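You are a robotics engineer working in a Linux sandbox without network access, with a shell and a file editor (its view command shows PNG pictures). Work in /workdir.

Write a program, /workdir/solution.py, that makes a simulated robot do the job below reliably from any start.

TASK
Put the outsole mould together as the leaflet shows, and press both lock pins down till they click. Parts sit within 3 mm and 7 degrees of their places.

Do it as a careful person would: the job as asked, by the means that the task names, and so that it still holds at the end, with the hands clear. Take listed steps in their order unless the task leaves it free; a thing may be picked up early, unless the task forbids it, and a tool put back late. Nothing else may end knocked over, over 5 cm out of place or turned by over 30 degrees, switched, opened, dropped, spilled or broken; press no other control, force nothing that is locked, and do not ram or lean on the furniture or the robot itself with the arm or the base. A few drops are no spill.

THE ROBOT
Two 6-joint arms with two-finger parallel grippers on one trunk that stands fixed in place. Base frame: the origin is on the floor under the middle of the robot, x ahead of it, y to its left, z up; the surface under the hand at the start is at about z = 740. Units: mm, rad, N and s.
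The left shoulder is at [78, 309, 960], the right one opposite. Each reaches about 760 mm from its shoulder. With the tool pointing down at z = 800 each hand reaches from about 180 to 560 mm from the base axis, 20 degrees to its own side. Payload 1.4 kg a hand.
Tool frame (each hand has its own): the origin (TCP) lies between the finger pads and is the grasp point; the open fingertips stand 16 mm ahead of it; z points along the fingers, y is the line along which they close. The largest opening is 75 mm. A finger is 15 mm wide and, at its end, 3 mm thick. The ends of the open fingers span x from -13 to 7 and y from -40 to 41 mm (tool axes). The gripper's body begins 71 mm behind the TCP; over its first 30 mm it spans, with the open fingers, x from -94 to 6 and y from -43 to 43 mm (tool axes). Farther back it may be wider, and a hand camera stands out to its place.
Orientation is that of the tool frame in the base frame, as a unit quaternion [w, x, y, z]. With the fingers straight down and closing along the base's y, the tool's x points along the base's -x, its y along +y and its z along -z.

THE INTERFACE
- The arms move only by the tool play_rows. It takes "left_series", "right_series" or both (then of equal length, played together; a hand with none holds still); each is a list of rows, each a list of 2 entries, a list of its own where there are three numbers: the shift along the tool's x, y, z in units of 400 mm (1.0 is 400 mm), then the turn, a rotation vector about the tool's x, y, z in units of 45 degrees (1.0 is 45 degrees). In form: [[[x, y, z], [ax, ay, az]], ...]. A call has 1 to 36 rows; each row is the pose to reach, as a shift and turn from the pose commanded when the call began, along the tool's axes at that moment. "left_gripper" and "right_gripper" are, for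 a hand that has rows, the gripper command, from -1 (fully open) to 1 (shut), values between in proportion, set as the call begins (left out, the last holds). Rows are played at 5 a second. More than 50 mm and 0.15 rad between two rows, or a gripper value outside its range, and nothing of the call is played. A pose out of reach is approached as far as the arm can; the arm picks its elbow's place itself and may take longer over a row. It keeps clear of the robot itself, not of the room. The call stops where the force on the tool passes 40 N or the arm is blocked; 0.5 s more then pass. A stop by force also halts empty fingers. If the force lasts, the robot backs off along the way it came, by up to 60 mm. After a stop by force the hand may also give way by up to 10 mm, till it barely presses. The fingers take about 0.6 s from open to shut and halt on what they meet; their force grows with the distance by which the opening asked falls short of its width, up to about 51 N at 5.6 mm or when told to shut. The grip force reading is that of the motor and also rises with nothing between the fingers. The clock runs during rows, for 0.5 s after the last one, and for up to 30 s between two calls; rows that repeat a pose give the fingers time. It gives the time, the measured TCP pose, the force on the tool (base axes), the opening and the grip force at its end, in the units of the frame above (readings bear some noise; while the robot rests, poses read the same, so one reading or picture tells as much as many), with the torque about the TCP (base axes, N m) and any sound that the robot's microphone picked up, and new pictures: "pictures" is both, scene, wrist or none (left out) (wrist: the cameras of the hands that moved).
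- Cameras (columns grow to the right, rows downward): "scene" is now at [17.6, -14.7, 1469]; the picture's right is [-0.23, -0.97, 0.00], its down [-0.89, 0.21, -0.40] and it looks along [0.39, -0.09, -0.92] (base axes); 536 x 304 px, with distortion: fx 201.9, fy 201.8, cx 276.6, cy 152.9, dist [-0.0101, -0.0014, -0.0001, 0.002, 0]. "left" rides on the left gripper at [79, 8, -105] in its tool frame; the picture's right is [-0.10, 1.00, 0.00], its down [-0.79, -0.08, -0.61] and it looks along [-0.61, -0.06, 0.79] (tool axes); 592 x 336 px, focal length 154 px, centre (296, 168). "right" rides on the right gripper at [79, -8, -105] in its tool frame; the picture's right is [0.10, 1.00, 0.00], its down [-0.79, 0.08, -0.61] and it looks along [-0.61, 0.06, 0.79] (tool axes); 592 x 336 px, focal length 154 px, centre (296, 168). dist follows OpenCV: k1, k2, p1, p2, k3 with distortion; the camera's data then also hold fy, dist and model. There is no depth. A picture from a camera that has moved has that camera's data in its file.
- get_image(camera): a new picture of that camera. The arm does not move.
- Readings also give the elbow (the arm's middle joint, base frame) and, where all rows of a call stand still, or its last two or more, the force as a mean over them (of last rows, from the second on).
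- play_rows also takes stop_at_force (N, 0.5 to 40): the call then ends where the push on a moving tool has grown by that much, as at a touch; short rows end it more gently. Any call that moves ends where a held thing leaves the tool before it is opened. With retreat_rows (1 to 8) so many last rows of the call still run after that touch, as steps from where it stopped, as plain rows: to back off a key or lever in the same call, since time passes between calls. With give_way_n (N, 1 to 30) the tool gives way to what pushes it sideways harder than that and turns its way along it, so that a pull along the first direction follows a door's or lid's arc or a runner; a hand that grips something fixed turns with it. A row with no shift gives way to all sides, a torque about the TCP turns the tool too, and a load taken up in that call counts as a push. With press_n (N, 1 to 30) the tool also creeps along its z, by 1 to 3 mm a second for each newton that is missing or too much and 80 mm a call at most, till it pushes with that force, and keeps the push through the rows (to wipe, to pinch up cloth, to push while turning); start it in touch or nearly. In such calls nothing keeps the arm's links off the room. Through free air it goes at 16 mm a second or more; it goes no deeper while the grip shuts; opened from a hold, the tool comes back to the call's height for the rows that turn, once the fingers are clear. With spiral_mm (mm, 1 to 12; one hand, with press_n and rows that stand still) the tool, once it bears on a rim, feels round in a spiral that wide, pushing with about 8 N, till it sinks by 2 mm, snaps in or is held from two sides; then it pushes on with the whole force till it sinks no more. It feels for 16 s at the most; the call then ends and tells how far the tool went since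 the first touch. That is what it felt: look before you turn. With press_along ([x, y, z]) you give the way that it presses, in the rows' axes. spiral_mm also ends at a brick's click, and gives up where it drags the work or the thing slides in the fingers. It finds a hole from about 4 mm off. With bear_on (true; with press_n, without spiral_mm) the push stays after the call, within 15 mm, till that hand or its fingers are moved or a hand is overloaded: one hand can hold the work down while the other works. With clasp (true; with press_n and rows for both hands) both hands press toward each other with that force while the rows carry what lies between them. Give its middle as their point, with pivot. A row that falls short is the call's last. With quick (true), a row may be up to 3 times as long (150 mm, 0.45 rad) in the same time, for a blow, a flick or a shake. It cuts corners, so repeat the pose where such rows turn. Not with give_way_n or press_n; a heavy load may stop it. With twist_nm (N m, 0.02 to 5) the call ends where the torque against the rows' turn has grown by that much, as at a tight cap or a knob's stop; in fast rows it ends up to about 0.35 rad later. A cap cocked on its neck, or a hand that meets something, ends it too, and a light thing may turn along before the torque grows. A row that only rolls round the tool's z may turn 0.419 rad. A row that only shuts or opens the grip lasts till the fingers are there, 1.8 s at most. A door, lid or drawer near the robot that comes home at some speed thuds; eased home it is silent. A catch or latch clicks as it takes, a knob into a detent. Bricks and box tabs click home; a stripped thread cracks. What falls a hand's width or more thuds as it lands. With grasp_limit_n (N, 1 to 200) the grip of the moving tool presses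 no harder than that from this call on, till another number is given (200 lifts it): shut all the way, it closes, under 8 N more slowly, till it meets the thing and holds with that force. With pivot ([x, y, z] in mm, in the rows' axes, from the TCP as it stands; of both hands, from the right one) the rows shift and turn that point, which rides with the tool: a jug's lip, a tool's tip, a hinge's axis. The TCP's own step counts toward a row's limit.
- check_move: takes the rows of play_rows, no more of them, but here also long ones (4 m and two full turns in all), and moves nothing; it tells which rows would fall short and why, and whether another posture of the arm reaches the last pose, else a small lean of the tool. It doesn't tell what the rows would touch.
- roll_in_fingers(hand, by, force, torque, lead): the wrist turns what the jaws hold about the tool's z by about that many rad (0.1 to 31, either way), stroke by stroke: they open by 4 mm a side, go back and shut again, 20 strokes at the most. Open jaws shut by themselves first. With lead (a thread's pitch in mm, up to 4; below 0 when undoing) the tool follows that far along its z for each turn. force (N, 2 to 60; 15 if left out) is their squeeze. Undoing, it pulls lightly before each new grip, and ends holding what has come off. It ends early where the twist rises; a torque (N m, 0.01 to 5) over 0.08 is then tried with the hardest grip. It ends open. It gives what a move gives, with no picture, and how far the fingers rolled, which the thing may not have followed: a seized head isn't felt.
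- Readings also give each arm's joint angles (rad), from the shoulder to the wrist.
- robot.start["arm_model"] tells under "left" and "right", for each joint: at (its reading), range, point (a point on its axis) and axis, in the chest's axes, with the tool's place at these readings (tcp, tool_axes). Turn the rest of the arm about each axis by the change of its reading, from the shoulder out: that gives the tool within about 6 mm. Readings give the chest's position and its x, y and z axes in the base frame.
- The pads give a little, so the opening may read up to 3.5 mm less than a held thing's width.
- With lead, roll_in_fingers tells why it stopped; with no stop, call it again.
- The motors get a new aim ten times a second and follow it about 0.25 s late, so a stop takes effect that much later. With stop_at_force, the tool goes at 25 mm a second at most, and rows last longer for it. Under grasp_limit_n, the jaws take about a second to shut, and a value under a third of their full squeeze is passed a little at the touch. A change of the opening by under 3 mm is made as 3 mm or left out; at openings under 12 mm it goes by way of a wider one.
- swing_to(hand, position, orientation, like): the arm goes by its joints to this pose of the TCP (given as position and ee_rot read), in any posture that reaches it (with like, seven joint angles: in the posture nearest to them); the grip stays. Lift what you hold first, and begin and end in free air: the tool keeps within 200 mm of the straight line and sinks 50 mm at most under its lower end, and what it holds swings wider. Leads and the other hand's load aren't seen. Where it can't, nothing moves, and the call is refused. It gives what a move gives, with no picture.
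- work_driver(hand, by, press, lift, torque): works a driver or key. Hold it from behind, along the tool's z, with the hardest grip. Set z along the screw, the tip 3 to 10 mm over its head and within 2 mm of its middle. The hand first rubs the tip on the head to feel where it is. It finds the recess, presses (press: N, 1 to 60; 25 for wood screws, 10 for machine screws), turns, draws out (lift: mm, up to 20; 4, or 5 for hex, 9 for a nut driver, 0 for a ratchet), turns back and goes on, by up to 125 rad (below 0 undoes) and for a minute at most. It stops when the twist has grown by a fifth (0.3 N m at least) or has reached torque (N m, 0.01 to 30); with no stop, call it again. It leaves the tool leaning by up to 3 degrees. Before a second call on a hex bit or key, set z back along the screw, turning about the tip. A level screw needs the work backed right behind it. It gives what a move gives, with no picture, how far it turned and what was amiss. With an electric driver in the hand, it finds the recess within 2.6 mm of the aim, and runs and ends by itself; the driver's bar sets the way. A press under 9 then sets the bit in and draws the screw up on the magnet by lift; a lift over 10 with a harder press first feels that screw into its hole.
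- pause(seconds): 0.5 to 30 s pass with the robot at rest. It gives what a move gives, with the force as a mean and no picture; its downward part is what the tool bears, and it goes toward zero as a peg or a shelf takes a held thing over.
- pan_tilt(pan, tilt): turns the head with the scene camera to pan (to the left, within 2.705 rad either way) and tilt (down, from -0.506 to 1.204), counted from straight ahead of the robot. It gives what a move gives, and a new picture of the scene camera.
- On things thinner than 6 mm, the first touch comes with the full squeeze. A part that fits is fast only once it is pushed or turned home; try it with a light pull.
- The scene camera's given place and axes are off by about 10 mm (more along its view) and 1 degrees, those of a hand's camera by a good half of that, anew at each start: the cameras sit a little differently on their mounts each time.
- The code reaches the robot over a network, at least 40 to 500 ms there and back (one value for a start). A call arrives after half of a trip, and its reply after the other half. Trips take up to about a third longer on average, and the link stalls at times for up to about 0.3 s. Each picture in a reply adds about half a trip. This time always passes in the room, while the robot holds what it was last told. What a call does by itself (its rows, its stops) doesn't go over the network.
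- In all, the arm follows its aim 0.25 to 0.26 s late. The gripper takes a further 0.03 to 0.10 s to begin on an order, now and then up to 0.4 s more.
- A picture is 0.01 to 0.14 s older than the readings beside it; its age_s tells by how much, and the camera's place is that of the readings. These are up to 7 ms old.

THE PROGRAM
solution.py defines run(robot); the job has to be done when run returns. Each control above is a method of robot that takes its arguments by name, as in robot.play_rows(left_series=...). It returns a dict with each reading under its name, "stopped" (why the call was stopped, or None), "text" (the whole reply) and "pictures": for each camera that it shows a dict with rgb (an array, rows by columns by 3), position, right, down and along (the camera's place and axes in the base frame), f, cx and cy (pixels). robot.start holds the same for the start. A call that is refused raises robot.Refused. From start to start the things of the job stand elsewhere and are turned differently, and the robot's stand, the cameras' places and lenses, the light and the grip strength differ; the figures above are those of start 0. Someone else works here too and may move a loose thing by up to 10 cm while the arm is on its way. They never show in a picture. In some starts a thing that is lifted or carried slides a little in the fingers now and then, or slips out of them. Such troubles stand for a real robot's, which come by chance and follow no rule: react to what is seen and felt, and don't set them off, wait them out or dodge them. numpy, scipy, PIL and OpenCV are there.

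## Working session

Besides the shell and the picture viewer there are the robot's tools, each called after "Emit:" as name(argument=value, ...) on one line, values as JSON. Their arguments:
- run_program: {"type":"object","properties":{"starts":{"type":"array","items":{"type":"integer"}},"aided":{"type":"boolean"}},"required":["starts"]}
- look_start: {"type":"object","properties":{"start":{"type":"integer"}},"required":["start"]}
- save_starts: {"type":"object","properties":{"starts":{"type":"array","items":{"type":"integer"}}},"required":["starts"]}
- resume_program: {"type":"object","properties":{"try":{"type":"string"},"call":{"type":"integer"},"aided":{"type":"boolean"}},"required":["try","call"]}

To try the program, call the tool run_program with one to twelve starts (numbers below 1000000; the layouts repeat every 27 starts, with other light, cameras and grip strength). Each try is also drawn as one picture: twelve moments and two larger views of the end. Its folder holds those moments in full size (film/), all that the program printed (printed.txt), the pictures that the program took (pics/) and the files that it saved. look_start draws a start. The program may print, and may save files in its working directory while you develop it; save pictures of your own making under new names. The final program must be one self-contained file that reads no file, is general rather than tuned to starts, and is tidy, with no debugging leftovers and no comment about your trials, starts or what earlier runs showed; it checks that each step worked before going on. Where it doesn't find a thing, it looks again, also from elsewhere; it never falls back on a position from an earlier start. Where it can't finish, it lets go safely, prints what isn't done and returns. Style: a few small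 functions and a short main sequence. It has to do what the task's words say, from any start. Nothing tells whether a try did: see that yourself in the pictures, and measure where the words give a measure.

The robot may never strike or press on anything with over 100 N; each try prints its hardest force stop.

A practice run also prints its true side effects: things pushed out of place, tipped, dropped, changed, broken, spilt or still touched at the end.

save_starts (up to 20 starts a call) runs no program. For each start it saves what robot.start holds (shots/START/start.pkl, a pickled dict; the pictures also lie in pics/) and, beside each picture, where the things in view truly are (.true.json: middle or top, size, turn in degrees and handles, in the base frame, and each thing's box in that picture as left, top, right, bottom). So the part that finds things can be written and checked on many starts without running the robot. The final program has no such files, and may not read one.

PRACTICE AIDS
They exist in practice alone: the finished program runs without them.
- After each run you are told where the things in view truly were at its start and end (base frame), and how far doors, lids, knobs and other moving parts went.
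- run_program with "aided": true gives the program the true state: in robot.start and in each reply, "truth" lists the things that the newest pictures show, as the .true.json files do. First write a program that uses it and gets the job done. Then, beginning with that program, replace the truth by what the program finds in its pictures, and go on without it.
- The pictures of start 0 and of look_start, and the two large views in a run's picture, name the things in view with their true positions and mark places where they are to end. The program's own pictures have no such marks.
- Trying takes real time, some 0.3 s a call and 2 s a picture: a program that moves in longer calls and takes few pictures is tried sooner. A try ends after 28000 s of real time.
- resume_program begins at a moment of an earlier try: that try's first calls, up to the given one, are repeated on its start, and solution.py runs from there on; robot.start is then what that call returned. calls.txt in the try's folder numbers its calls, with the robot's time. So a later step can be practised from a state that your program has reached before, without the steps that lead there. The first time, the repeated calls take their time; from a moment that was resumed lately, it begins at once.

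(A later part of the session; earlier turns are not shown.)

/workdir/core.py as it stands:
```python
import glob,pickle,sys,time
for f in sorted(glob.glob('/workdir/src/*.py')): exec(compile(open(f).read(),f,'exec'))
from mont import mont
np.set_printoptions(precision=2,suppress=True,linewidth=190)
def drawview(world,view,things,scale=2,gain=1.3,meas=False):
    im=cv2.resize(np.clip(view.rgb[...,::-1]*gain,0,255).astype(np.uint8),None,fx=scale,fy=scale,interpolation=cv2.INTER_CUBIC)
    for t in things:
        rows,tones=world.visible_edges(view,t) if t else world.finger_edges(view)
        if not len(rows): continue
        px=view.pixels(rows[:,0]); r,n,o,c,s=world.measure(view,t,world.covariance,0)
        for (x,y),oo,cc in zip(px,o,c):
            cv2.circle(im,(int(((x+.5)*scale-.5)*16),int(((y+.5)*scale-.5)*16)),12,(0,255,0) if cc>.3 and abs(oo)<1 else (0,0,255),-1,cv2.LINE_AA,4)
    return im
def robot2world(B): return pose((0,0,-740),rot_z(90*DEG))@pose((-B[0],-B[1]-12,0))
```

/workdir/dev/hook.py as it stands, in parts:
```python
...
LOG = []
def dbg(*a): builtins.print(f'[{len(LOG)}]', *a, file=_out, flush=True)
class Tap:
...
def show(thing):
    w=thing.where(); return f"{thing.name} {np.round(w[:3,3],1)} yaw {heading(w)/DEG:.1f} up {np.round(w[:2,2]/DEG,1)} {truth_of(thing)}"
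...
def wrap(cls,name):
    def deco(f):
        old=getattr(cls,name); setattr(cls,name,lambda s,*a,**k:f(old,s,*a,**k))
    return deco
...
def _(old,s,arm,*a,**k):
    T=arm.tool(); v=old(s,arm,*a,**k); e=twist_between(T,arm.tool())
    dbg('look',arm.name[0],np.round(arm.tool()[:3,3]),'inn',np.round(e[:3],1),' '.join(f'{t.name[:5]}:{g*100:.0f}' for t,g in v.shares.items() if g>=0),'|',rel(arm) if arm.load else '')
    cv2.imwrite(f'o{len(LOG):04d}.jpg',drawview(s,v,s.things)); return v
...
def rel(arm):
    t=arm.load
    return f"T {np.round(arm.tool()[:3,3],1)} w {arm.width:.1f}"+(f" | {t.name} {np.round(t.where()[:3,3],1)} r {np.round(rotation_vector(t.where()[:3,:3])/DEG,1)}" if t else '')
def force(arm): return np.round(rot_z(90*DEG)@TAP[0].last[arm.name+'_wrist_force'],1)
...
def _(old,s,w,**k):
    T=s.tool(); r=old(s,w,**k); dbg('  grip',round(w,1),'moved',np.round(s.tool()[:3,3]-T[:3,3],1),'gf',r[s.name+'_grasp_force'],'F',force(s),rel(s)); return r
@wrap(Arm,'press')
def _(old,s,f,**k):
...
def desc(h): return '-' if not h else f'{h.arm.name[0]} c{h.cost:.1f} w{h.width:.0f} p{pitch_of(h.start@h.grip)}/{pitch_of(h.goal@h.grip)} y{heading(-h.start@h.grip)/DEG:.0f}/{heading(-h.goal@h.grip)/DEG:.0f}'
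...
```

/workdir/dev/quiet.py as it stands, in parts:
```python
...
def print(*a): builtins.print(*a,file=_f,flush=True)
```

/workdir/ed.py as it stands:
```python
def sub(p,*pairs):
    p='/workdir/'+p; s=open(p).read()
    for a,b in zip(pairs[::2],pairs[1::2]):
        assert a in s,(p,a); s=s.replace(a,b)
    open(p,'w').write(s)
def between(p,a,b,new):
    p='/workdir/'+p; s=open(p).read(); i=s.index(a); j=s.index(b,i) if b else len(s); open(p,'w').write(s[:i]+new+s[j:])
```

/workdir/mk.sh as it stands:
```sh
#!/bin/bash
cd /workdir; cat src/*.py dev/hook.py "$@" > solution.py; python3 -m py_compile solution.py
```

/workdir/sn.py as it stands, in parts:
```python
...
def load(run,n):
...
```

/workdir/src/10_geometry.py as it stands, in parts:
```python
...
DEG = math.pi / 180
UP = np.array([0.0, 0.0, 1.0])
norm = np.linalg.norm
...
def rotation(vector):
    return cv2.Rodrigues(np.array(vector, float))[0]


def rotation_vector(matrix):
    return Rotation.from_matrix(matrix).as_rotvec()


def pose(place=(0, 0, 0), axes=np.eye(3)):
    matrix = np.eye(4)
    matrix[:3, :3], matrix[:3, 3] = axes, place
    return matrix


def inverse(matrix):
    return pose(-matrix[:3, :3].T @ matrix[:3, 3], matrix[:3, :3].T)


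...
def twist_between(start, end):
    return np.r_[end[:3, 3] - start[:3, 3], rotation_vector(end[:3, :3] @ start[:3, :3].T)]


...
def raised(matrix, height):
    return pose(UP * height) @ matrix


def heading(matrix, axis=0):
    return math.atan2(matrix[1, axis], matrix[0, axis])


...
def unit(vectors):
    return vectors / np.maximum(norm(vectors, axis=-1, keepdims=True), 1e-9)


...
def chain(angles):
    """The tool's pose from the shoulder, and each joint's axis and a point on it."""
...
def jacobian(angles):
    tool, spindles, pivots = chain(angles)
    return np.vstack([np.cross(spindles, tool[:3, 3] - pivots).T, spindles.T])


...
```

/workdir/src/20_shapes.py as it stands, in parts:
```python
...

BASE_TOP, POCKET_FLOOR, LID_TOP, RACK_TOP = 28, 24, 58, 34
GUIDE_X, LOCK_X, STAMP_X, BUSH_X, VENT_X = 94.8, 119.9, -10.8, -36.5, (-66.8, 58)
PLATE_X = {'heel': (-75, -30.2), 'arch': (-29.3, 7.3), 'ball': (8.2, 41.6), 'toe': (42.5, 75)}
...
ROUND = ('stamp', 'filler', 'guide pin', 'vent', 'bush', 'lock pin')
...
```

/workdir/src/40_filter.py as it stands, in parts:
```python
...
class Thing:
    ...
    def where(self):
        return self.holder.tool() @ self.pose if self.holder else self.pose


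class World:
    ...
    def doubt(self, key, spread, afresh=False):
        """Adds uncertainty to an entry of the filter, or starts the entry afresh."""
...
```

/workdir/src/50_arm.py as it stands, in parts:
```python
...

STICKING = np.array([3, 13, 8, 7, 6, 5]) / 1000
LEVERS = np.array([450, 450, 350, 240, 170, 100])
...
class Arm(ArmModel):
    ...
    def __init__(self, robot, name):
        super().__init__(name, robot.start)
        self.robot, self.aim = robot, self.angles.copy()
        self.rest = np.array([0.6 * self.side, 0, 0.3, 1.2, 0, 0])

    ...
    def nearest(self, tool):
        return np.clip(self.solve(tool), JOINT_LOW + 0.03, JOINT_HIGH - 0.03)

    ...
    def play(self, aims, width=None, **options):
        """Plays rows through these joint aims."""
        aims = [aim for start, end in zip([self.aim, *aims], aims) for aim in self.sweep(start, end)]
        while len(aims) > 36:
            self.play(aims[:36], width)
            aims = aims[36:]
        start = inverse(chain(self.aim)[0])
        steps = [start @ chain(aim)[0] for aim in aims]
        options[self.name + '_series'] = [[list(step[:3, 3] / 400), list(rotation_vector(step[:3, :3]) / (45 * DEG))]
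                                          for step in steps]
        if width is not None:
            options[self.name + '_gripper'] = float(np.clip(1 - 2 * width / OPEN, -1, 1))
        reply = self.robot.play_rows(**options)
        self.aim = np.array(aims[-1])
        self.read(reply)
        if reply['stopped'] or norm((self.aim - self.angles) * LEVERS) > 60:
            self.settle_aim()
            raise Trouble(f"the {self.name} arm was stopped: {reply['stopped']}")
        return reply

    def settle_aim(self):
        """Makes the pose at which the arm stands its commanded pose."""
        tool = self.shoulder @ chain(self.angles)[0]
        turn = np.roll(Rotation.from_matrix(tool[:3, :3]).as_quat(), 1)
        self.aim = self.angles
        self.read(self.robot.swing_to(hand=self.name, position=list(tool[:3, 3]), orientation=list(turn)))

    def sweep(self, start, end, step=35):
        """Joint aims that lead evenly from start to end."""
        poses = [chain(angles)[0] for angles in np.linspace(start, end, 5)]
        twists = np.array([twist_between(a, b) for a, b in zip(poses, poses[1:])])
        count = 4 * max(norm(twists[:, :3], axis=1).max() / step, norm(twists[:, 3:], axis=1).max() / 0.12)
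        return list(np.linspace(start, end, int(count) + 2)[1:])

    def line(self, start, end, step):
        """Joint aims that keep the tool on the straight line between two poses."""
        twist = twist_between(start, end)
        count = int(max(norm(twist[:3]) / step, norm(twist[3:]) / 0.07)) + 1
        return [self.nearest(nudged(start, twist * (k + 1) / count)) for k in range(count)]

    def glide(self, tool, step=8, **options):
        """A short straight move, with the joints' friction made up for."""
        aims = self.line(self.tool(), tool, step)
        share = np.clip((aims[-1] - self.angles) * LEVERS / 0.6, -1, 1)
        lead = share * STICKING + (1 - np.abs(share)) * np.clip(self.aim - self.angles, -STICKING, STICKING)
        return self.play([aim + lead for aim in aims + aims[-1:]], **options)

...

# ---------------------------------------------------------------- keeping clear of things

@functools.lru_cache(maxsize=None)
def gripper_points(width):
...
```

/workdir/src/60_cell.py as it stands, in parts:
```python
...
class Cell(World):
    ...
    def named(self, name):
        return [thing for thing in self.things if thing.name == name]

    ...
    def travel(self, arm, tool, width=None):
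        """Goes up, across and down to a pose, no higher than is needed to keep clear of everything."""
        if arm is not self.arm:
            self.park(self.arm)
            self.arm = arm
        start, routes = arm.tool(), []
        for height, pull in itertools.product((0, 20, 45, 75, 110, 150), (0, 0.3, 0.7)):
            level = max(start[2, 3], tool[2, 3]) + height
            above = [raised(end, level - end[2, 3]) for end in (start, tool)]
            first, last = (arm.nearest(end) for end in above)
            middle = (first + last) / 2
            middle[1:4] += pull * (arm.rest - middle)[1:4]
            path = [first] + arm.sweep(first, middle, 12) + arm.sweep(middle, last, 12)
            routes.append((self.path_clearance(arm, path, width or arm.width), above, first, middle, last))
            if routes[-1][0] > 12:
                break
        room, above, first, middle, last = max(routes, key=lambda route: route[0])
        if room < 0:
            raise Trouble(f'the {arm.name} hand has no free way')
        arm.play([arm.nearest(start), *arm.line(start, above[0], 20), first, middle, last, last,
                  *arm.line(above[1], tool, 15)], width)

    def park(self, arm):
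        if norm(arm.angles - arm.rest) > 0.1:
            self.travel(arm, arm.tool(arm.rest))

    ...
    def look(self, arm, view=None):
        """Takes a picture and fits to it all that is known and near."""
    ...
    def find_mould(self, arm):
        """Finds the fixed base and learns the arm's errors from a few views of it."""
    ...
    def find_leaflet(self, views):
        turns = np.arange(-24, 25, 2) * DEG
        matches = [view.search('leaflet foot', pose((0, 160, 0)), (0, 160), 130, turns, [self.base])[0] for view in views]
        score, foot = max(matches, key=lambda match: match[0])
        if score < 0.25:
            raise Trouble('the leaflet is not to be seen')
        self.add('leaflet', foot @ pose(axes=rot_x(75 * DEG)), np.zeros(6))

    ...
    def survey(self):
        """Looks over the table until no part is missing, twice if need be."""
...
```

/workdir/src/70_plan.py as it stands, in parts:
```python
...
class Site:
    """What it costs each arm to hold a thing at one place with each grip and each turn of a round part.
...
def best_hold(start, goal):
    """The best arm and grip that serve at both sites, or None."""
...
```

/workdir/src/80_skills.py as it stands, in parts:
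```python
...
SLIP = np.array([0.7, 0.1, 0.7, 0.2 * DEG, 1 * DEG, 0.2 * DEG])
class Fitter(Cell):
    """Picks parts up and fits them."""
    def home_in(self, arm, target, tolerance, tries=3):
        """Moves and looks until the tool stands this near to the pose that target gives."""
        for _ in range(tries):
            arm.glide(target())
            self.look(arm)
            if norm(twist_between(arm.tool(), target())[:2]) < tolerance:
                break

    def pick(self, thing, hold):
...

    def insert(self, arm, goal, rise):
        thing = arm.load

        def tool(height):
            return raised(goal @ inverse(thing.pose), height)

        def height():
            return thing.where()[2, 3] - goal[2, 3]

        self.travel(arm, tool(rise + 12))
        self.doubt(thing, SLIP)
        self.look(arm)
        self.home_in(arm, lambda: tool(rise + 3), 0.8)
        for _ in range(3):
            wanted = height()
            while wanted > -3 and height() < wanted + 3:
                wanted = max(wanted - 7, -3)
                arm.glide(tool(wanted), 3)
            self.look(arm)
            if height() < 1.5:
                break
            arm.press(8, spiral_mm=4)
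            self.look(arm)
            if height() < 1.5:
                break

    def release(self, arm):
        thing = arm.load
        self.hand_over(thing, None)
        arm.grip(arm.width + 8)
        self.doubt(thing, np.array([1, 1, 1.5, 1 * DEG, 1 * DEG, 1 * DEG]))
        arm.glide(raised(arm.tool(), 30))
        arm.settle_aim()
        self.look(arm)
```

```bash
cd /workdir && cat > t13.py <<'EOF'
from sn import *
K=pickle.load(open(sys.argv[1]+'/kin.pkl','rb')); st,L=pickle.load(open(sys.argv[1]+'/log.pkl','rb'))
pa=pq=None
for n,name,aim,q,W,mf,t in K:
    if name!='right' or n==0: continue
    J=jacobian(q); J[:3]/=1000
    if mf is not None: W=np.r_[mf,W[3:]]
    if pa is not None and int(sys.argv[2])<=n<int(sys.argv[3]): print(n,L[n-1][0][:4],'daim',np.int32(np.round((aim-pa)*1000)),'dq',np.int32(np.round((q-pq)*1000)),'q-aim',np.int32(np.round((q-aim)*1000)),'tau',(J.T@W).round(1))
    pa,pq=aim,q
EOF
python3 t13.py runs/018_start12 3 56 | sed 's/  */ /g; s/\[ /[/g'
```

```text
3 play daim [1223 642 -922 93 -92 353] dq [1223 605 -874 72 -86 360] q-aim [0 -28 41 -15 3 -2] tau [-0.1 1.2 2.4 1.9 -0. -0.2]
4 play daim [0 0 0 0 0 0] dq [0 0 0 0 0 0] q-aim [0 -28 41 -15 3 -2] tau [-0.1 0.9 1.9 1.6 0. -0.2]
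5 play daim [282 66 161 -629 -313 127] dq [281 96 108 -597 -309 122] q-aim [-1 1 -12 16 7 -7] tau [0.1 -0.8 -1.4 -1. 0.1 0. ]
6 play daim [0 0 0 0 0 0] dq [0 0 0 0 0 2] q-aim [-1 1 -12 16 7 -5] tau [0.3 -0.9 -1.4 -1. 0.1 0.1]
7 play daim [-207 250 -379 508 106 410] dq [-202 278 -389 515 93 413] q-aim [3 30 -22 23 -6 -2] tau [0.3 -1. -2. -2. 0. 0.3]
8 play daim [0 0 0 0 0 0] dq [0 -2 7 -7 0 0] q-aim [3 28 -15 16 -6 -2] tau [0.6 -1.4 -2.8 -2.8 0.1 0.4]
9 play daim [21 -411 823 -631 395 -1151] dq [15 -434 834 -641 387 -1145] q-aim [-2 5 -4 7 -13 4] tau [-0.3 -0.3 -1.3 -1. -0.1 -0. ]
10 play daim [0 0 0 0 0 0] dq [0 0 0 0 0 0] q-aim [-2 5 -4 7 -13 4] tau [-0.2 -0.5 -1.3 -0.9 -0.1 0. ]
11 play daim [159 278 -426 207 -498 1017] dq [157 253 -424 202 -471 1007] q-aim [-5 -20 -2 2 14 -6] tau [0.1 -1.3 -1.6 -1. 0. 0.1]
12 play daim [0 0 0 0 0 0] dq [0 0 3 0 0 0] q-aim [-5 -20 1 2 14 -6] tau [0.1 -0.8 -0.6 -0.2 0.1 -0. ]
13 play daim [-351 239 -272 85 223 -307] dq [-345 279 -284 93 202 -296] q-aim [2 20 -12 9 -8 5] tau [0.4 -1.8 -3.2 -2.8 0.1 0.3]
14 play daim [0 0 0 0 0 0] dq [0 2 0 0 0 0] q-aim [2 22 -12 9 -8 5] tau [0.1 -1.1 -2.1 -1.9 0. 0.2]
15 play daim [-10 62 78 -124 7 -10] dq [-5 29 84 -124 2 -9] q-aim [7 -11 -6 9 -13 6] tau [-0.1 -0.5 -0.6 -0.4 -0.1 0. ]
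16 play daim [3 -13 -8 6 -6 5] dq [-2 -1 0 -2 2 0] q-aim [2 1 3 1 -5 1] tau [0. 0.2 0.2 0.1 -0. 0. ]
17 play daim [8 15 -30 16 -3 8] dq [5 -2 -13 2 -2 2] q-aim [-2 -16 19 -13 -4 -5] tau [-0.2 1.3 2.6 2.2 -0.1 -0.2]
18 play daim [11 16 -31 17 -3 8] dq [4 10 -22 19 -3 7] q-aim [-9 -22 29 -11 -4 -7] tau [-0.9 1.5 2.8 2.4 -0.2 -0.3]
19 play daim [17 36 -70 39 -6 17] dq [8 30 -61 51 -26 10] q-aim [-19 -28 38 1 -25 -13] tau [-1.7 1.5 3. 2.7 -0.5 -0.4]
20 play daim [16 41 -82 44 -5 15] dq [7 45 -93 68 -18 5] q-aim [-27 -24 27 25 -37 -24] tau [-2.4 1.5 2.9 2.8 -0.7 -0.4]
21 play daim [16 51 -102 54 -5 15] dq [9 56 -110 75 -26 7] q-aim [-34 -18 19 47 -59 -32] tau [-2.9 1.4 2.9 3.1 -0.8 -0.5]
22 play daim [-31 -92 184 -98 9 -30] dq [-7 -64 129 -91 17 -12] q-aim [-10 9 -36 53 -51 -13] tau [-0.5 -3.3 -3.7 -2.6 -0.2 0.2]
23 play daim [-37 -67 131 -72 12 -33] dq [-24 -46 138 -101 54 -19] q-aim [4 31 -29 24 -9 1] tau [0.6 -1.2 -2.6 -2.3 0.1 0.2]
24 play daim [154 -284 389 -77 -45 150] dq [146 -293 395 -80 -27 145] q-aim [-4 22 -23 21 9 -4] tau [0.1 -0.8 -2.2 -1.7 0.1 0.2]
25 play daim [0 0 0 0 0 0] dq [0 0 0 0 0 0] q-aim [-4 22 -23 21 9 -4] tau [0.1 -0.6 -1.8 -1.4 0.1 0.1]
26 play daim [9 76 63 -126 -6 8] dq [11 31 50 -93 -14 5] q-aim [-3 -23 -36 55 1 -8] tau [-0.3 -4.3 -3.4 -1.2 -0.1 0. ]
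27 play daim [-3 -12 -8 7 6 -5] dq [0 -5 11 -10 -2 0] q-aim [0 -16 -17 38 -7 -3] tau [-0.1 -2.5 -1.5 -0.2 -0.1 -0.1]
28 play daim [-13 29 -57 25 4 -13] dq [-7 19 -39 19 2 -9] q-aim [6 -26 1 32 -9 1] tau [0.1 -0.2 1.8 1.8 -0.1 -0.2]
29 play daim [-17 32 -60 28 4 -14] dq [-13 28 -50 23 15 -12] q-aim [10 -31 12 27 2 3] tau [0.4 -0.5 1.8 1.9 0. -0.1]
30 play daim [-12 34 -65 29 4 -12] dq [-7 28 -58 54 19 -12] q-aim [15 -36 19 52 17 2] tau [1.1 -0.6 2.1 2.3 0.3 -0.1]
31 play daim [-12 36 -70 32 3 -11] dq [-6 32 -63 59 18 -10] q-aim [21 -41 26 79 32 4] tau [1.4 -0.6 2.3 2.7 0.4 -0.1]
32 play daim [-11 39 -77 35 3 -11] dq [-6 36 -71 65 10 -9] q-aim [26 -44 32 108 38 6] tau [1.8 -0.6 2.6 3.1 0.5 -0.1]
33 play daim [23 -76 147 -67 -7 22] dq [4 -50 99 -91 -3 12] q-aim [7 -18 -16 85 42 -5] tau [0.7 -3.7 -2.9 -1. 0.3 0.1]
34 play daim [40 -96 183 -82 -11 38] dq [26 -86 173 -168 -54 37] q-aim [-7 -8 -26 -1 -1 -6] tau [-0.1 -3. -3. -1.4 -0. 0. ]
35 play daim [-52 122 -387 205 124 -388] dq [-44 110 -342 192 120 -379] q-aim [1 -20 19 -15 -5 3] tau [-0. 1.4 2.9 2.4 -0. -0.1]
36 swin daim [1 -20 19 -15 -5 3] dq [2 2 -4 4 -2 0] q-aim [2 2 -4 4 -2 0] tau [-0.2 -0.6 -0.8 -0.6 -0.1 0. ]
37 play daim [0 0 0 0 0 0] dq [0 0 0 0 0 0] q-aim [2 2 -4 4 -2 0] tau [0.3 -0.3 -0.4 -0.3 0. 0. ]
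38 play daim [-9 59 23 -49 10 -7] dq [-7 40 20 -46 4 -2] q-aim [4 -17 -7 7 -8 5] tau [0.1 -0.1 0.3 0.4 0. 0. ]
39 play daim [2 1 5 -22 -6 3] dq [0 5 -2 0 0 0] q-aim [2 -14 -14 29 -3 2] tau [0.1 -2.1 -1.7 -0.7 -0. 0.1]
40 play daim [-8 -15 29 -15 3 -8] dq [-3 -10 21 -19 5 -3] q-aim [7 -9 -22 25 0 6] tau [0.5 -2.9 -3. -1.7 0.1 0.2]
41 play daim [-8 -15 27 -14 3 -8] dq [-4 -14 28 -24 11 -2] q-aim [11 -8 -21 15 8 12] tau [1.1 -2.7 -3. -1.7 0.3 0.2]
42 play daim [-16 -27 52 -26 5 -15] dq [-9 -26 56 -49 24 -11] q-aim [18 -7 -17 -8 26 16] tau [1.4 -2.4 -3. -1.9 0.4 0.2]
43 play daim [32 55 -108 55 -11 31] dq [11 36 -76 68 -17 13] q-aim [-3 -27 15 5 20 -1] tau [-0.1 0.6 2.4 2.1 0. -0.1]
44 play daim [20 33 -61 33 -7 16] dq [19 25 -50 35 -33 12] q-aim [-4 -34 27 7 -6 -5] tau [-0.5 0.9 2.5 2.4 -0.2 -0.2]
45 play daim [15 35 -69 35 -5 14] dq [9 38 -75 58 -16 9] q-aim [-11 -31 21 29 -17 -11] tau [-0.9 0.6 2.7 2.7 -0.3 -0.2]
46 play daim [-31 -67 131 -67 10 -29] dq [-12 -45 91 -79 16 -14] q-aim [8 -10 -19 17 -11 4] tau [0.3 -3.1 -3.2 -1.8 0. 0.1]
47 play daim [-16 44 -87 40 5 -12] dq [-18 31 -63 49 26 -9] q-aim [6 -22 5 26 10 7] tau [0.4 0.7 2.6 2.5 0. -0.1]
48 play daim [-11 52 -99 50 4 -10] dq [-10 49 -96 38 7 -9] q-aim [7 -25 9 14 13 8] tau [0.7 0.7 2.4 2.5 0.3 0. ]
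49 play daim [21 -95 187 -90 -7 20] dq [8 -70 145 -132 -9 7] q-aim [-7 0 -33 -28 11 -5] tau [-0.1 -2.7 -3.5 -2.4 0.1 0.1]
50 play daim [16 -41 78 -38 -5 12] dq [11 -33 69 -54 -23 11] q-aim [-12 8 -42 -43 -7 -6] tau [-0.7 -2.2 -3.2 -2.2 -0.1 0.1]
51 play daim [-11 40 -78 37 4 -11] dq [-2 16 -35 62 2 -2] q-aim [-3 -16 1 -18 -8 2] tau [-0.2 1. 2.4 2. -0.1 -0.1]
52 play daim [-1 17 12 -25 0 0] dq [0 1 -3 0 0 0] q-aim [-1 -31 -13 7 -9 3] tau [0. -2.4 -1.1 0. -0. 0. ]
53 play daim [0 25 12 -38 0 0] dq [0 4 0 -3 0 0] q-aim [-1 -53 -26 42 -9 3] tau [-0. -4.6 -2.3 -0.1 -0.1 -0. ]
54 play daim [0 -41 -23 64 0 0] dq [0 -5 0 5 2 -2] q-aim [-1 -17 -2 -17 -7 1] tau [-0.1 -0.9 -0.3 0.1 -0. 0. ]
55 play daim [0 -22 -21 42 0 0] dq [0 -4 -2 31 0 0] q-aim [-1 1 16 -28 -7 1] tau [-0.2 1.1 1.2 0.7 -0.1 -0.1]
```

```bash
cd /workdir && python3 - <<'EOF'
import sys; sys.path.insert(0,'/workdir')
from ed import *
between('src/50_arm.py','    def glide(self','\n\n# ---------------------------------------------------------------- keeping','''    def follow(self, path, width=None, touching=False):
        """Leads each joint along a path by what its friction holds back; in free air it learns that lead."""
        low, high = self.leads
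        last = self.wanted if touching else self.angles
        share, aims = np.clip((self.aim - last - low) / (high - low), 0, 1), []
        for angles in path + path[-1:]:
            share, last = np.clip(share + (angles - last) * LEVERS, 0, 1), angles
            aims.append(angles + low + share * (high - low))
        self.wanted = last
        reply = self.play(aims, width)
        if not touching:
            self.leads += 0.35 * np.clip(last - self.angles, -0.012, 0.012) * [share == 0, share == 1]
            self.leads[1] = np.maximum(self.leads[1], self.leads[0] + 0.003)
        return reply

    def glide(self, tool, step=8):
        """A short straight move through free air."""
        return self.follow(self.line(self.tool(), tool, step))

    def urge(self, tools, step=2):
        """Leads the tool on through these poses while it touches something; the joints give like springs."""
        ends = [self.tool(self.wanted), *tools]
        return self.follow([aim for a, b in zip(ends, tools) for aim in self.line(a, b, step)], touching=True)

    def grip(self, width, **options):
        return self.play([self.aim] * 5, width, **options)
''')
sub('src/50_arm.py',"self.robot, self.aim = robot, self.angles.copy()","self.robot, self.aim, self.wanted = robot, self.angles, self.angles\n        self.leads = np.array([-STICKING, STICKING])",
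"STICKING = np.array([3, 13, 8, 7, 6, 5]) / 1000","STICKING = np.array([4, 16, 13, 10, 7, 5]) / 1000",
"        self.aim = self.angles\n","        self.aim = self.wanted = self.angles\n",
"""        if reply['stopped'] or norm((self.aim - self.angles) * LEVERS) > 60:""","""        if reply['stopped'] or norm(chain(self.aim)[0][:3, 3] - chain(self.angles)[0][:3, 3]) > 150:""")
sub('src/60_cell.py',"""        arm.play([arm.nearest(start), *arm.line(start, above[0], 20), first, middle, last, last,
                  *arm.line(above[1], tool, 15)], width)""","""        arm.follow([*arm.line(start, above[0], 20), *arm.sweep(first, middle), *arm.sweep(middle, last), last,
                    *arm.line(above[1], tool, 15)], width)""")
sub('src/20_shapes.py','28, 24, 58, 34','28, 23.3, 58, 34')
between('dev/hook.py',"@wrap(Arm,'press')","KIN=[]",'''@wrap(Arm,'urge')
def _(old,s,tools,*a,**k):
    r=old(s,tools,*a,**k); e=twist_between(tools[-1],s.tool()); dbg('  urge  lag',np.round(e[:3],1),np.round(e[3:]/DEG,1),'F',force(s),rel(s)); return r
''')
sub('dev/hook.py','''    return f"T {np.round(arm.tool()[:3,3],1)} w {arm.width:.1f}"+(f" | {t.name} {np.round(t.where()[:3,3],1)} r {np.round(rotation_vector(t.where()[:3,:3])/DEG,1)}" if t else '')''',
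'''    return f"{t.name} {np.round(t.where()[:3,3],1)} up {np.round(t.where()[:2,2]/DEG,1)} yaw {heading(t.where())/DEG:.1f}" if t else f"T {np.round(arm.tool()[:3,3],1)}"''',
"'gf',r[s.name+'_grasp_force'],'F',force(s),rel(s)","'w',s.width,rel(s),'leads',np.int32(s.leads.ravel()*1000)",
"def dbg(*a): builtins.print(f'[{len(LOG)}]', *a, file=_out, flush=True)","import re\ndef dbg(*a): builtins.print(f'[{len(LOG)}]', re.sub(r'(?<=[\\[ ]) +','',' '.join(map(str,a))), file=_out, flush=True)",
"""' '.join(f'{t.name[:5]}:{g*100:.0f}' for t,g in v.shares.items() if g>=0)""","""' '.join(f'{t.name[:3]}{g*100:.0f}' for t,g in v.shares.items() if g>=0)""")
between('src/80_skills.py','    def insert(self','    def release','''    def insert(self, arm, goal, seat):
        thing = arm.load

        def height():
            return thing.where()[2, 3] - goal[2, 3]

        ahead = np.array([0, 1.0, 0]) if thing.name not in ROUND + ('arch',) else unit(-(goal @ inverse(thing.pose))[:3, 0] * (1, 1, 0))
        for attempt in range(3):
            way = -seat.sign * ahead
            across, lean = np.cross(UP, way), min(14 * DEG, 1.75 / seat.half)
            pivot = goal[:3, 3] + seat.sign * seat.half * way + UP * seat.entry

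            def tool(along, up, lean=0, apart=0):
                tilt = pose(pivot, rotation(across * seat.sign * lean)) @ pose(-pivot)
                return pose(way * along + UP * up + (seat.apart * apart, 0, 0)) @ tilt @ raised(goal, seat.entry) @ inverse(thing.pose)

            back = -min(seat.half, 4)
            if not attempt:
                self.travel(arm, tool(back, 14, lean, 2.5))
                self.doubt(thing, SLIP)
                self.look(arm)
            else:
                arm.glide(raised(arm.tool(), 8))
            arm.settle_aim()
            self.home_in(arm, lambda: tool(back, 3, lean, 2.5), 1)
            arm.urge([tool(back, 2, lean, -3), tool(back, -4, lean, -3)])
            for along in (2, 7, 12):
                arm.urge([tool(along, -5, lean, -3)])
            self.look(arm)
            arm.urge([tool(8, -7, 0, -2)])
            arm.urge([tool(0, -9)])
            if height() < seat.entry - 2.5:
                arm.urge([tool(0, -seat.entry - 6)], 3)
                if height() > 1.5:
                    for x, y in ((0, 10), (0, -10), (10, 0), (-10, 0), (0, 0)):
                        arm.urge([pose((x, y, 0)) @ tool(0, height() - seat.entry - 7)], 3)
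                arm.settle_aim()
                self.look(arm)
                break
            arm.settle_aim()

''')
EOF
cat > dev/e5.py <<'EOF'
Seat=collections.namedtuple('Seat','name place entry half sign apart')
F=POCKET_FLOOR
GOALS=[Seat('stamp',(STAMP_X,0,F-7),7,5.6,1,0),Seat('arch',(np.mean(PLATE_X['arch']),0,F),14,6.8,-1,0),Seat('heel',(np.mean(PLATE_X['heel']),0,F),4.7,22,1,-1),
 Seat('ball',(np.mean(PLATE_X['ball']),0,F),4.7,28,1,1),Seat('toe',(np.mean(PLATE_X['toe']),0,F),4.7,28,1,1),Seat('filler',(-52.6,0,F+14),10,3.2,-1,0),
 Seat('guide pin',(GUIDE_X,0,8),20,4.9,1,0),Seat('guide pin',(-GUIDE_X,0,8),20,4.9,1,0),Seat('frame',(0,0,28),35,5.6,-1,0),Seat('lid',(0,0,50),13,5.6,-1,0)]
def main(robot):
    c=Fitter(robot); c.park(c.arms[1]); views=c.find_mould(c.arms[0]); c.find_leaflet(views); c.find_mould(c.arms[1])
    c.missing=[n for n in c.missing if n!='lock pin']; c.survey(); done=[]
    for seat in GOALS[:3]:
        t=[x for x in c.named(seat.name) if x not in done][0]; done.append(t)
        h=best_hold(Site(c,t,t.pose,20,12),Site(c,t,pose(seat.place),seat.entry,6)); dbg('=====',seat.name,desc(h),show(t))
        if not h: continue
        c.pick(t,h); c.insert(h.arm,h.goal,seat); c.release(h.arm); dbg('placed',show(t))
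EOF
./mk.sh dev/e5.py
```

```text
(no output)
```

Emit:
run_program(starts=[13], aided=true)

```text
start 13: the program ran to its end; ended at 274 s after 152 calls; force stops 0; side effects: none; picture: runs/019_start13/film.png
truly, at the start (base frame, mm): heel tread plate middle [601.0, -267.0, 752.0], turned -9.0 degrees; arch tread plate middle [470.0, -153.0, 747.0], turned 35.0 degrees; ball tread plate middle [393.0, -174.0, 747.0], turned 27.0 degrees; toe tread plate middle [587.0, -328.0, 747.0], turned -85.0 degrees; size stamp middle [420.0, -373.0, 750.0], turned -57.0 degrees; heel filler middle [533.0, -230.0, 745.0], turned -147.0 degrees; mould frame middle [304.0, 60.0, 751.0], turned -108.0 degrees; mould lid middle [436.0, 504.0, 755.0], turned 169.0 degrees; guide pin middle [517.0, 385.0, 782.0], turned -90.0 degrees; air vent middle [303.0, 385.0, 776.0], turned -90.0 degrees; guide pin middle [477.0, 385.0, 782.0], turned -90.0 degrees; air vent middle [269.0, 385.0, 776.0], turned -90.0 degrees; pouring bush middle [343.0, 385.0, 779.0], turned -90.0 degrees; lock pin middle [246.0, 510.0, 750.0], turned -167.0 degrees; lock pin middle [607.0, 340.0, 750.0], turned 18.0 degrees
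truly, at the end (base frame, mm): heel tread plate middle [447.0, 113.0, 775.0], turned -89.0 degrees; arch tread plate middle [448.0, 69.0, 770.0], turned -91.0 degrees; ball tread plate middle [393.0, -174.0, 747.0], turned 27.0 degrees; toe tread plate middle [587.0, -328.0, 747.0], turned -85.0 degrees; size stamp middle [448.0, 69.0, 766.0], turned -11.0 degrees; heel filler middle [533.0, -230.0, 745.0], turned -147.0 degrees; mould frame middle [304.0, 60.0, 751.0], turned -108.0 degrees; mould lid middle [436.0, 504.0, 755.0], turned 169.0 degrees; guide pin middle [517.0, 385.0, 782.0], turned -90.0 degrees; guide pin middle [477.0, 385.0, 782.0], turned -90.0 degrees; pouring bush middle [343.0, 385.0, 779.0], turned -90.0 degrees; lock pin middle [246.0, 510.0, 750.0], turned -167.0 degrees; lock pin middle [607.0, 340.0, 750.0], turned 18.0 degrees; mould leaflet middle [694.0, 43.0, 873.0], turned -104.0 degrees; yellow sandal middle [327.0, 645.0, 760.0], turned -5.0 degrees; buckle pack middle [477.0, 645.0, 751.0], turned -82.0 degrees
truly, parts that move: shoe box lid flap turns from 90 (shut) to 0 (open) degrees: 0 at the start, 0 to 0 on the way, 0 at the end
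```

```bash
cd /workdir && sed -n '/=====/,$p' runs/019_start13/out.txt | cut -c1-230
```

```text
[38] ===== stamp r c3.5 w11 p20/20 y90/135 stamp [435.2 -27.3 -0. ] yaw 0.3 up [-0. -0.] true err [0.2 2.7 0.5] yaw 33 tilt 0
[40] look r [437. -31. 65.] inn [-0.2 -0. 0.9] bas90 arc72 fil77 bal83 sta86 | 
[41]  glide err [0.4 -2.1 -1.5] [-0.2 0.1 -0.3] F [0.2 -0.7 2.1] T [435.5 -34.1 44.4]
[42] look r [436. -35. 44.] inn [0.4 -0.5 -0.1] bas90 arc76 fil78 bal81 toe58 sta74 | 
[43]  glide err [0.9 -3.3 -1.3] [-0.6 0. -0.4] F [0.2 -3.7 0. ] T [436. -35.3 44.6]
[44] look r [436. -36. 44.] inn [0.1 -0.4 -0.1] bas90 arc69 fil78 bal89 toe100 sta93 | 
[45]  glide err [-0.3 -0.6 -2. ] [-0. 0.2 -0.1] F [-0.2 -2.5 0.7] T [434.9 -32.6 43.9]
[46] look r [435. -32. 44.] inn [-0.3 0.5 0.4] bas90 arc71 fil76 bal86 toe95 sta85 | 
[47]  glide err [-0.5 -2. -1.7] [-0.1 -0. -0.1] F [0.1 0.2 1.4] T [434.7 -34. 26.2]
[48] look r [435. -34. 26.] inn [-0.2 -0.3 -0.2] bas91 arc70 fil77 bal87 toe94 sta75 | 
[49]  glide err [-0.2 -1.7 -1.1] [-0.4 0.1 0. ] F [-1.1 -5.2 1.1] T [435. -33.7 26.8]
[50] look r [434. -34. 27.] inn [-0.5 0. 0.1] bas91 arc72 fil74 bal87 toe87 sta82 | 
[51]  grip 0 moved [-0.1 0. -0. ] w 10.7 T [434.4 -33.7 26.9] leads [-4 -14 -7 -5 -3 -7 2 11 4 4 7 0]
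[52] look r [434. -34. 27.] inn [-0. 0.1 0.1] bas91 arc72 fil71 bal88 hee100 sta76 | stamp [433.9 -26.9 0.2] up [-0. -0.1] yaw 93.1
[53]  glide err [-0.5 0.2 -0.2] [-0. 0.2 0.3] F [-0.8 -0.1 -2.7] stamp [433.3 -26.7 30. ] up [0.2 -0.1] yaw 93.4
[54] look r [434. -33. 57.] inn [-0.1 -0.1 0. ] bas89 arc69 fil79 bal84 sta93 | stamp [433.2 -26.5 30. ] up [0.1 -0.2] yaw 93.5
[56] look r [-1. -7. 59.] inn [0.3 -0.2 -1.3] bas81 lid53 rac68 fra74 sta94 | stamp [-9.8 2.4 35. ] up [9.2 -9.7] yaw 135.1
[58]  glide err [0.5 -0.6 0.8] [-0.1 -0.3 0.3] F [1.4 -1.3 0.7] stamp [-12.9 2. 28.4] up [9.5 -9.7] yaw 135.4
[59] look r [-3. -7. 53.] inn [0.2 0.2 -0.1] bas81 lid96 rac65 fra74 sta93 | stamp [-12.7 2.3 28.1] up [9.6 -10. ] yaw 135.3
[60]  urge lag [-1.2 1.1 2. ] [0.4 0.3 0.2] F [-0.6 0.9 2.9] stamp [-14.8 4. 22.7] up [10.1 -10.2] yaw 135.3
[61]  urge lag [-4. 4.3 3.2] [0.8 0.6 0.2] F [-3.7 2.9 -0.5] stamp [-13.6 3.1 23.1] up [10.4 -10.6] yaw 135.2
[62]  urge lag [-4.8 6.8 2.9] [1.2 0.7 -0.1] F [-3.7 3.7 -1.1] stamp [-10.9 2.2 22.9] up [10.4 -11. ] yaw 135.0
[63]  urge lag [-4.8 6.7 4.2] [1.2 0.8 -0.1] F [-4.9 3.7 -1.3] stamp [-7.4 -1.4 24.2] up [10.5 -11.1] yaw 135.0
[64] look r [2. -12. 48.] inn [-0.6 -0.4 -0.2] bas81 lid83 rac67 fra72 sta85 | stamp [-8.1 -1.7 24. ] up [10.6 -11.3] yaw 135.1
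[65]  urge lag [-0.2 1.5 6.5] [0.3 0.2 -0. ] F [5.7 -5.4 1.4] stamp [-5.5 -4. 22.9] up [0.2 -0.3] yaw 135.0
[66]  urge lag [0.7 -0.4 0.7] [0.1 -0.1 0.1] F [6.1 -5.6 0.6] stamp [-10.1 -0.3 15. ] up [-0.1 -0.1] yaw 135.1
[67]  urge lag [-0.2 0.6 4.4] [0.3 0. 0.1] F [3. -3.3 2.9] stamp [-11.1 0.7 14.8] up [0. -0.3] yaw 135.1
[69] look r [-6. -4. 43.] inn [-0.3 0.7 0.6] bas88 lid46 rac76 fra76 | stamp [-11. 1.5 15.7] up [0.1 -0.6] yaw 135.1
[70]  grip 18.7 moved [-0.6 0.3 0.6] w 18.7 T [-6.4 -3.3 43.5] leads [-3 -14 -6 -12 -4 -7 2 10 5 3 5 3]
[71]  glide err [0.7 -0.9 -1.8] [-0.2 -0. 0. ] F [0.2 -0.7 -2. ] T [-5.7 -4.2 71.7]
[73] look r [-5. -5. 71.] inn [0.2 -0.3 -0.4] bas88 lid47 rac78 fra85 sta94 | 
[73] placed stamp [-10.4 1.3 14.3] yaw 135.2 up [0.6 -0.6] true err [-2.2 3.1 -1.2] yaw 75 tilt 0
[73] ===== arch r c7.2 w37 p20/20 y-146/90 arch [214.4 23.9 -0. ] yaw 123.8 up [-0.3 0.1] true err [-1.8 3.1 -0. ] yaw 125 tilt 0
[75] look r [214. 30. 60.] inn [-0.4 0.5 1.4] bas90 arc94 fra86 fil93 bal93 | 
[76]  glide err [-0.3 2.7 2.1] [0.7 0.3 0. ] F [0.6 -0.6 1.1] T [216.8 28.4 41.1]
[77] look r [217. 28. 41.] inn [0.3 -0.7 -0.4] bas84 arc95 fra100 fil84 bal98 | 
[78]  glide err [0.6 -0.3 0.4] [-0.1 -0. -0.1] F [1. -1.8 0.1] T [217.7 25.3 39.4]
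[79] look r [218. 26. 39.] inn [-0.2 0.8 -0. ] bas85 arc89 fra100 fil86 bal96 | 
[80]  glide err [0.6 0.7 -1. ] [0.2 0.2 -0.1] F [1. -3.6 1.9] T [217.7 26.3 20. ]
[81] look r [218. 26. 20.] inn [0.1 -0.3 0.1] bas82 arc85 fil80 bal96 | 
[82]  grip 0 moved [0.2 -0.8 -1.2] w 36.1 T [218. 25.2 18.9] leads [-3 -14 -9 -5 -4 -7 3 13 5 5 6 3]
[83] look r [218. 26. 19.] inn [-0.1 0.4 0.5] bas88 arc93 fil79 bal96 | arch [214.5 24.1 0.3] up [-1.1 -0.4] yaw 123.5
[84]  glide err [-0.1 -1.1 -2.7] [-0.5 -0. 0. ] F [-0.2 -1.5 -2.1] arch [214.4 22.8 27.6] up [-1.2 0.1] yaw 123.5
[85] look r [218. 25. 47.] inn [0.1 0.4 -0.1] bas91 arc92 fra100 fil81 bal95 | arch [214.7 23.6 27.8] up [-1.2 -0.3] yaw 123.2
[87] look r [-10. -16. 64.] inn [0.8 -1.3 -1.9] bas77 rac76 arc68 fra56 | arch [-9. -8.2 46.7] up [-0.8 -13.1] yaw -0.2
[89]  glide err [-1. -1.7 0.7] [-0.2 0.1 -0. ] F [-3.5 2.6 0.3] arch [-12. -5.9 42.6] up [0.2 -13.7] yaw -0.0
[90] look r [-13. -15. 59.] inn [0.2 -0.8 -1.1] bas75 rac75 arc70 fra58 | arch [-11.6 -7. 41.6] up [-0.1 -13.6] yaw -0.2
[91]  glide err [-1.3 -2.4 -0.6] [-0.2 -0.2 0.4] F [-2. 0. -0.9] arch [-12.3 -6.6 41.3] up [0. -13.6] yaw 0.4
[92] look r [-13. -14. 58.] inn [0.5 0.6 0.1] bas75 rac77 arc70 fra60 | arch [-11.7 -6.2 41.4] up [-0.1 -13.6] yaw 0.1
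[93]  glide err [-0. -1.1 -0.5] [-0.3 -0.3 -0. ] F [-1. 0.3 0.1] arch [-10.9 -5.4 41.4] up [-0.2 -13.6] yaw -0.0
[94] look r [-11. -12. 59.] inn [0.3 0.4 0.1] bas74 rac75 arc71 fra59 | arch [-10.5 -5.1 41.6] up [-0.4 -13.6] yaw -0.2
[95]  urge lag [-0.7 0.1 0.9] [0.1 0.3 0.4] F [-1.1 0. 1.6] arch [-11.8 -4.1 35.9] up [0.5 -14. ] yaw 0.4
[96]  urge lag [1.7 -1.2 -1.1] [-0.3 -0.2 0.4] F [3.3 -3.9 0.3] arch [-9.3 0.5 32.8] up [0.1 -13.6] yaw 0.4
[97]  urge lag [1.3 -4.4 -2.1] [-0.8 -0.6 0.6] F [4.6 -5.3 -0.3] arch [-9.7 2.2 31.7] up [-0.3 -13.1] yaw 0.7
[98]  urge lag [1.2 -8.2 -1.7] [-1.5 -0.8 1. ] F [4.4 -6.9 0.8] arch [-9.8 3.1 32.1] up [-0.4 -12.4] yaw 1.1
[99] look r [-10. -5. 48.] inn [0.3 -0.9 -0.8] bas76 rac76 arc66 fra64 | arch [-9.4 2. 31.3] up [-0.6 -12.3] yaw 0.9
[100]  urge lag [1.7 -6.4 -2.1] [-1.3 -0.4 0.6] F [5.9 -8.2 0.3] arch [-9.3 1.2 28.2] up [-0.4 1.3] yaw 0.6
[101]  urge lag [1.8 0.8 -0.1] [-0.7 0.1 0.3] F [-4.5 4.8 0.5] arch [-9.2 0.6 28.2] up [0.1 0.7] yaw 0.3
[102]  urge lag [1.4 0.7 9.9] [0.1 -0.2 0.1] F [-4.2 3.8 7.1] arch [-9.5 0.7 27.2] up [-0.2 -0.1] yaw 0.1
[103]  urge lag [0.4 -8.1 8.1] [-0.9 -1. 0.7] F [6.1 -7.9 3.2] arch [-10.3 1.6 28.3] up [-1. 0.9] yaw 0.7
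[104]  urge lag [0.9 10.3 6.7] [1.6 0.3 -0.3] F [-4.7 5.6 1.3] arch [-10.2 0.8 28.1] up [0.3 -1.6] yaw -0.2
[105]  urge lag [-8.1 0.3 6.5] [0.7 1. 0.8] F [-2.4 0.5 1.1] arch [-9.5 0.5 27.6] up [1. -0.7] yaw 0.8
[106]  urge lag [9.4 0.3 6.9] [-0.6 -1.4 -0. ] F [8.5 -6.4 2.8] arch [-11.1 0. 27.5] up [-1.4 0.6] yaw 0.0
[107]  urge lag [0.1 -0. 7.1] [0.5 -0.2 0.2] F [-5.1 4.3 2. ] arch [-10.8 0.1 27.6] up [-0.2 -0.5] yaw 0.2
[109] look r [-11. -2. 46.] inn [-0.3 1.2 0.8] bas84 lid2 rac74 arc62 fra62 sta17 | arch [-10.4 1. 28.3] up [-0.4 -0.6] yaw -0.1
[110]  grip 44.0 moved [0. 0. 0.] w 44.0 T [-11.4 -2. 46.3] leads [-5 -18 -8 -14 -6 -7 1 11 9 3 5 1]
[111]  glide err [-0.2 0.1 -0.2] [0.1 0. 0.1] F [-0.9 1.8 -1.5] T [-11.6 -1.9 76. ]
[113] look r [-11. -2. 75.] inn [-0. 0.2 0.2] bas92 lid62 rac78 arc66 fra77 sta76 | 
[113] placed arch [-10.5 0.6 24.8] yaw 0.4 up [-0.6 2.4] true err [-1.6 4.3 1.7] yaw 1 tilt 0
[113] ===== heel r c9.6 w5 p35/35 y158/80 heel [329. 155.7 0. ] yaw 77.9 up [0. 0.] true err [-0.2 4.8 0. ] yaw 81 tilt 0
[115] look r [338. 154. 67.] inn [0.8 -0.2 -1. ] bas79 fra78 fil83 bal72 hee92 toe72 | 
[116]  glide err [1.1 0.5 2.3] [0.6 -0. -0. ] F [-0.6 -1.4 0.4] T [337.1 153.2 53.2]
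[117] look r [338. 154. 53.] inn [0.6 0.4 -0.4] bas67 fra82 fil82 bal68 hee92 toe72 | 
[118]  glide err [1. -1.3 -1.2] [-0.1 0.1 -0.1] F [-0.9 -8.6 1. ] T [337. 151.4 49.7]
[119] look r [336. 151. 50.] inn [-0.5 -0.4 0.3] bas84 fra85 fil83 bal69 hee93 toe62 | 
[120]  glide err [0.6 -0.5 -0.9] [0.2 0. 0.1] F [-0.2 -5.4 0.4] T [336.6 152.2 50. ]
[121] look r [337. 152. 50.] inn [0.2 0.2 -0.1] bas82 fra86 fil82 bal68 hee92 toe68 | 
[122]  glide err [0.8 -2.8 0. ] [-0.8 0.1 -0.1] F [0.3 -0.8 1.5] T [336.8 150. 32.9]
[123] look r [337. 150. 33.] inn [0. 0.3 0.1] bas79 fra75 fil82 bal67 hee85 toe69 | 
[124]  glide err [0.7 -1.9 0.7] [-0.5 -0. -0.2] F [0.6 -2.9 3. ] T [336.7 151. 33.6]
[125] look r [337. 150. 33.] inn [0.1 -0.5 -0.4] bas77 fra78 fil83 bal66 hee83 toe69 | 
[126]  grip 0 moved [0.1 2. -0.7] w 3.9 T [336.9 152.5 32.5] leads [-5 -17 -17 -14 -6 -6 3 20 6 11 5 1]
[127] look r [337. 153. 33.] inn [-0.2 0.6 0.7] bas78 fra75 fil83 bal66 hee74 toe68 | heel [328. 156.5 1.2] up [-0.2 0.1] yaw 81.1
[128]  glide err [-0.2 -1.7 0.4] [-0. -0. 0.2] F [-0.1 -2.1 -1.7] heel [327.8 154.7 31.6] up [-0.2 0.2] yaw 81.3
[129] look r [336. 151. 63.] inn [-0.3 -0.8 -0.5] bas75 fra80 fil82 bal70 hee79 toe65 | heel [327.2 153.8 31.1] up [-0.4 0.9] yaw 81.4
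[131] look r [-58. -11. 70.] inn [-1.1 -0.4 -0.7] bas87 rac72 arc61 fra100 hee66 sta68 | heel [-55.9 1.7 38.4] up [-0.1 -4.1] yaw 0.3
[133]  glide err [-0.7 -1.2 -3.4] [-0.2 0.2 0.2] F [-0.7 1.6 1.5] heel [-55.9 2.6 29.3] up [0.2 -4.4] yaw 0.2
[134] look r [-59. -10. 61.] inn [-0.4 -0.5 0.1] bas80 rac73 arc52 fra74 hee71 sta51 | heel [-56.3 2.3 29.2] up [0.2 -4.5] yaw 0.4
[135]  glide err [2.7 -3.5 -3.7] [-0.7 -0.9 0. ] F [6.1 -5.1 -0.4] heel [-51.9 0.1 29. ] up [-0.9 -3.8] yaw 0.0
[136] look r [-55. -12. 61.] inn [-0.4 -0. 0.1] bas83 rac75 arc56 fra40 hee72 sta37 | heel [-52.3 0.1 29. ] up [-0.8 -3.8] yaw 0.1
[137]  glide err [-0.1 -1.6 -2.5] [-0.3 -0.2 0.1] F [-3. 1.3 -1.6] heel [-55.2 2.2 30.2] up [-0.2 -4.3] yaw 0.1
[138] look r [-58. -10. 62.] inn [0.1 0.6 -0.1] bas81 rac73 arc59 fra85 hee70 sta51 | heel [-55. 2.9 30.1] up [-0.2 -4.2] yaw 0.1
[139]  urge lag [-1.5 0.3 0. ] [-0. 0. -0.1] F [1.6 -2.1 1.7] heel [-51.1 4.2 25.8] up [0. -4.5] yaw -0.1
[140]  urge lag [-0.6 5.3 1.9] [0.5 0.7 -0.2] F [-5.8 4.4 -1.3] heel [-50.5 3.5 26.8] up [0.6 -5.1] yaw -0.2
[141]  urge lag [-1.7 5.7 0.9] [0.5 0.7 -0.4] F [-3.2 3.5 -2. ] heel [-51.6 -1.1 25.7] up [0.6 -5. ] yaw -0.4
[142]  urge lag [-1.9 9.7 1.3] [1.2 1. -0.6] F [-5.9 5.5 -2.1] heel [-52. -1.7 26.3] up [1. -5.8] yaw -0.6
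[143] look r [-54. -15. 58.] inn [-0.2 0.4 0.3] bas82 rac73 arc58 fra37 bal29 hee61 sta10 | heel [-52.2 -1.2 26.7] up [1.1 -5.9] yaw -0.4
[144]  urge lag [-2.8 4.5 4.9] [1.4 0.6 -0.3] F [1.4 1. -1.1] heel [-53.7 -2.7 26.1] up [0.6 -1.4] yaw -0.3
[145]  urge lag [-0.9 -1.1 4.9] [0.1 -0.2 0.3] F [5.4 -4.6 1.3] heel [-53.4 -1. 24. ] up [-0.2 -0.1] yaw 0.3
[146]  urge lag [-1. -0.9 6.2] [0.1 -0.1 0.3] F [4. -3.1 3.9] heel [-53.6 -0.9 23.5] up [-0.1 -0.1] yaw 0.3
[148] look r [-56. -12. 57.] inn [-0. -0. 0.3] bas81 rac75 arc44 fra39 hee58 sta39 | heel [-53.5 -0.8 24.1] up [-0.1 -0.2] yaw 0.5
[149]  grip 11.9 moved [-0.4 0.3 -0.1] w 11.8 T [-56.4 -11.2 56.5] leads [-6 -15 -21 -9 -9 -5 2 17 -1 9 5 0]
[150]  glide err [-1. 0.6 1.6] [-0. 0.1 0.1] F [0.8 -0.6 -2.6] T [-57.5 -10.6 88.1]
[152] look r [-58. -10. 88.] inn [0.1 0. -0.5] bas85 lid64 rac77 arc58 hee63 sta69 | 
[152] placed heel [-53.6 -0.8 23.5] yaw 0.8 up [0.2 -0.2] true err [-2.6 2.4 0.5] yaw 1 tilt 0
```

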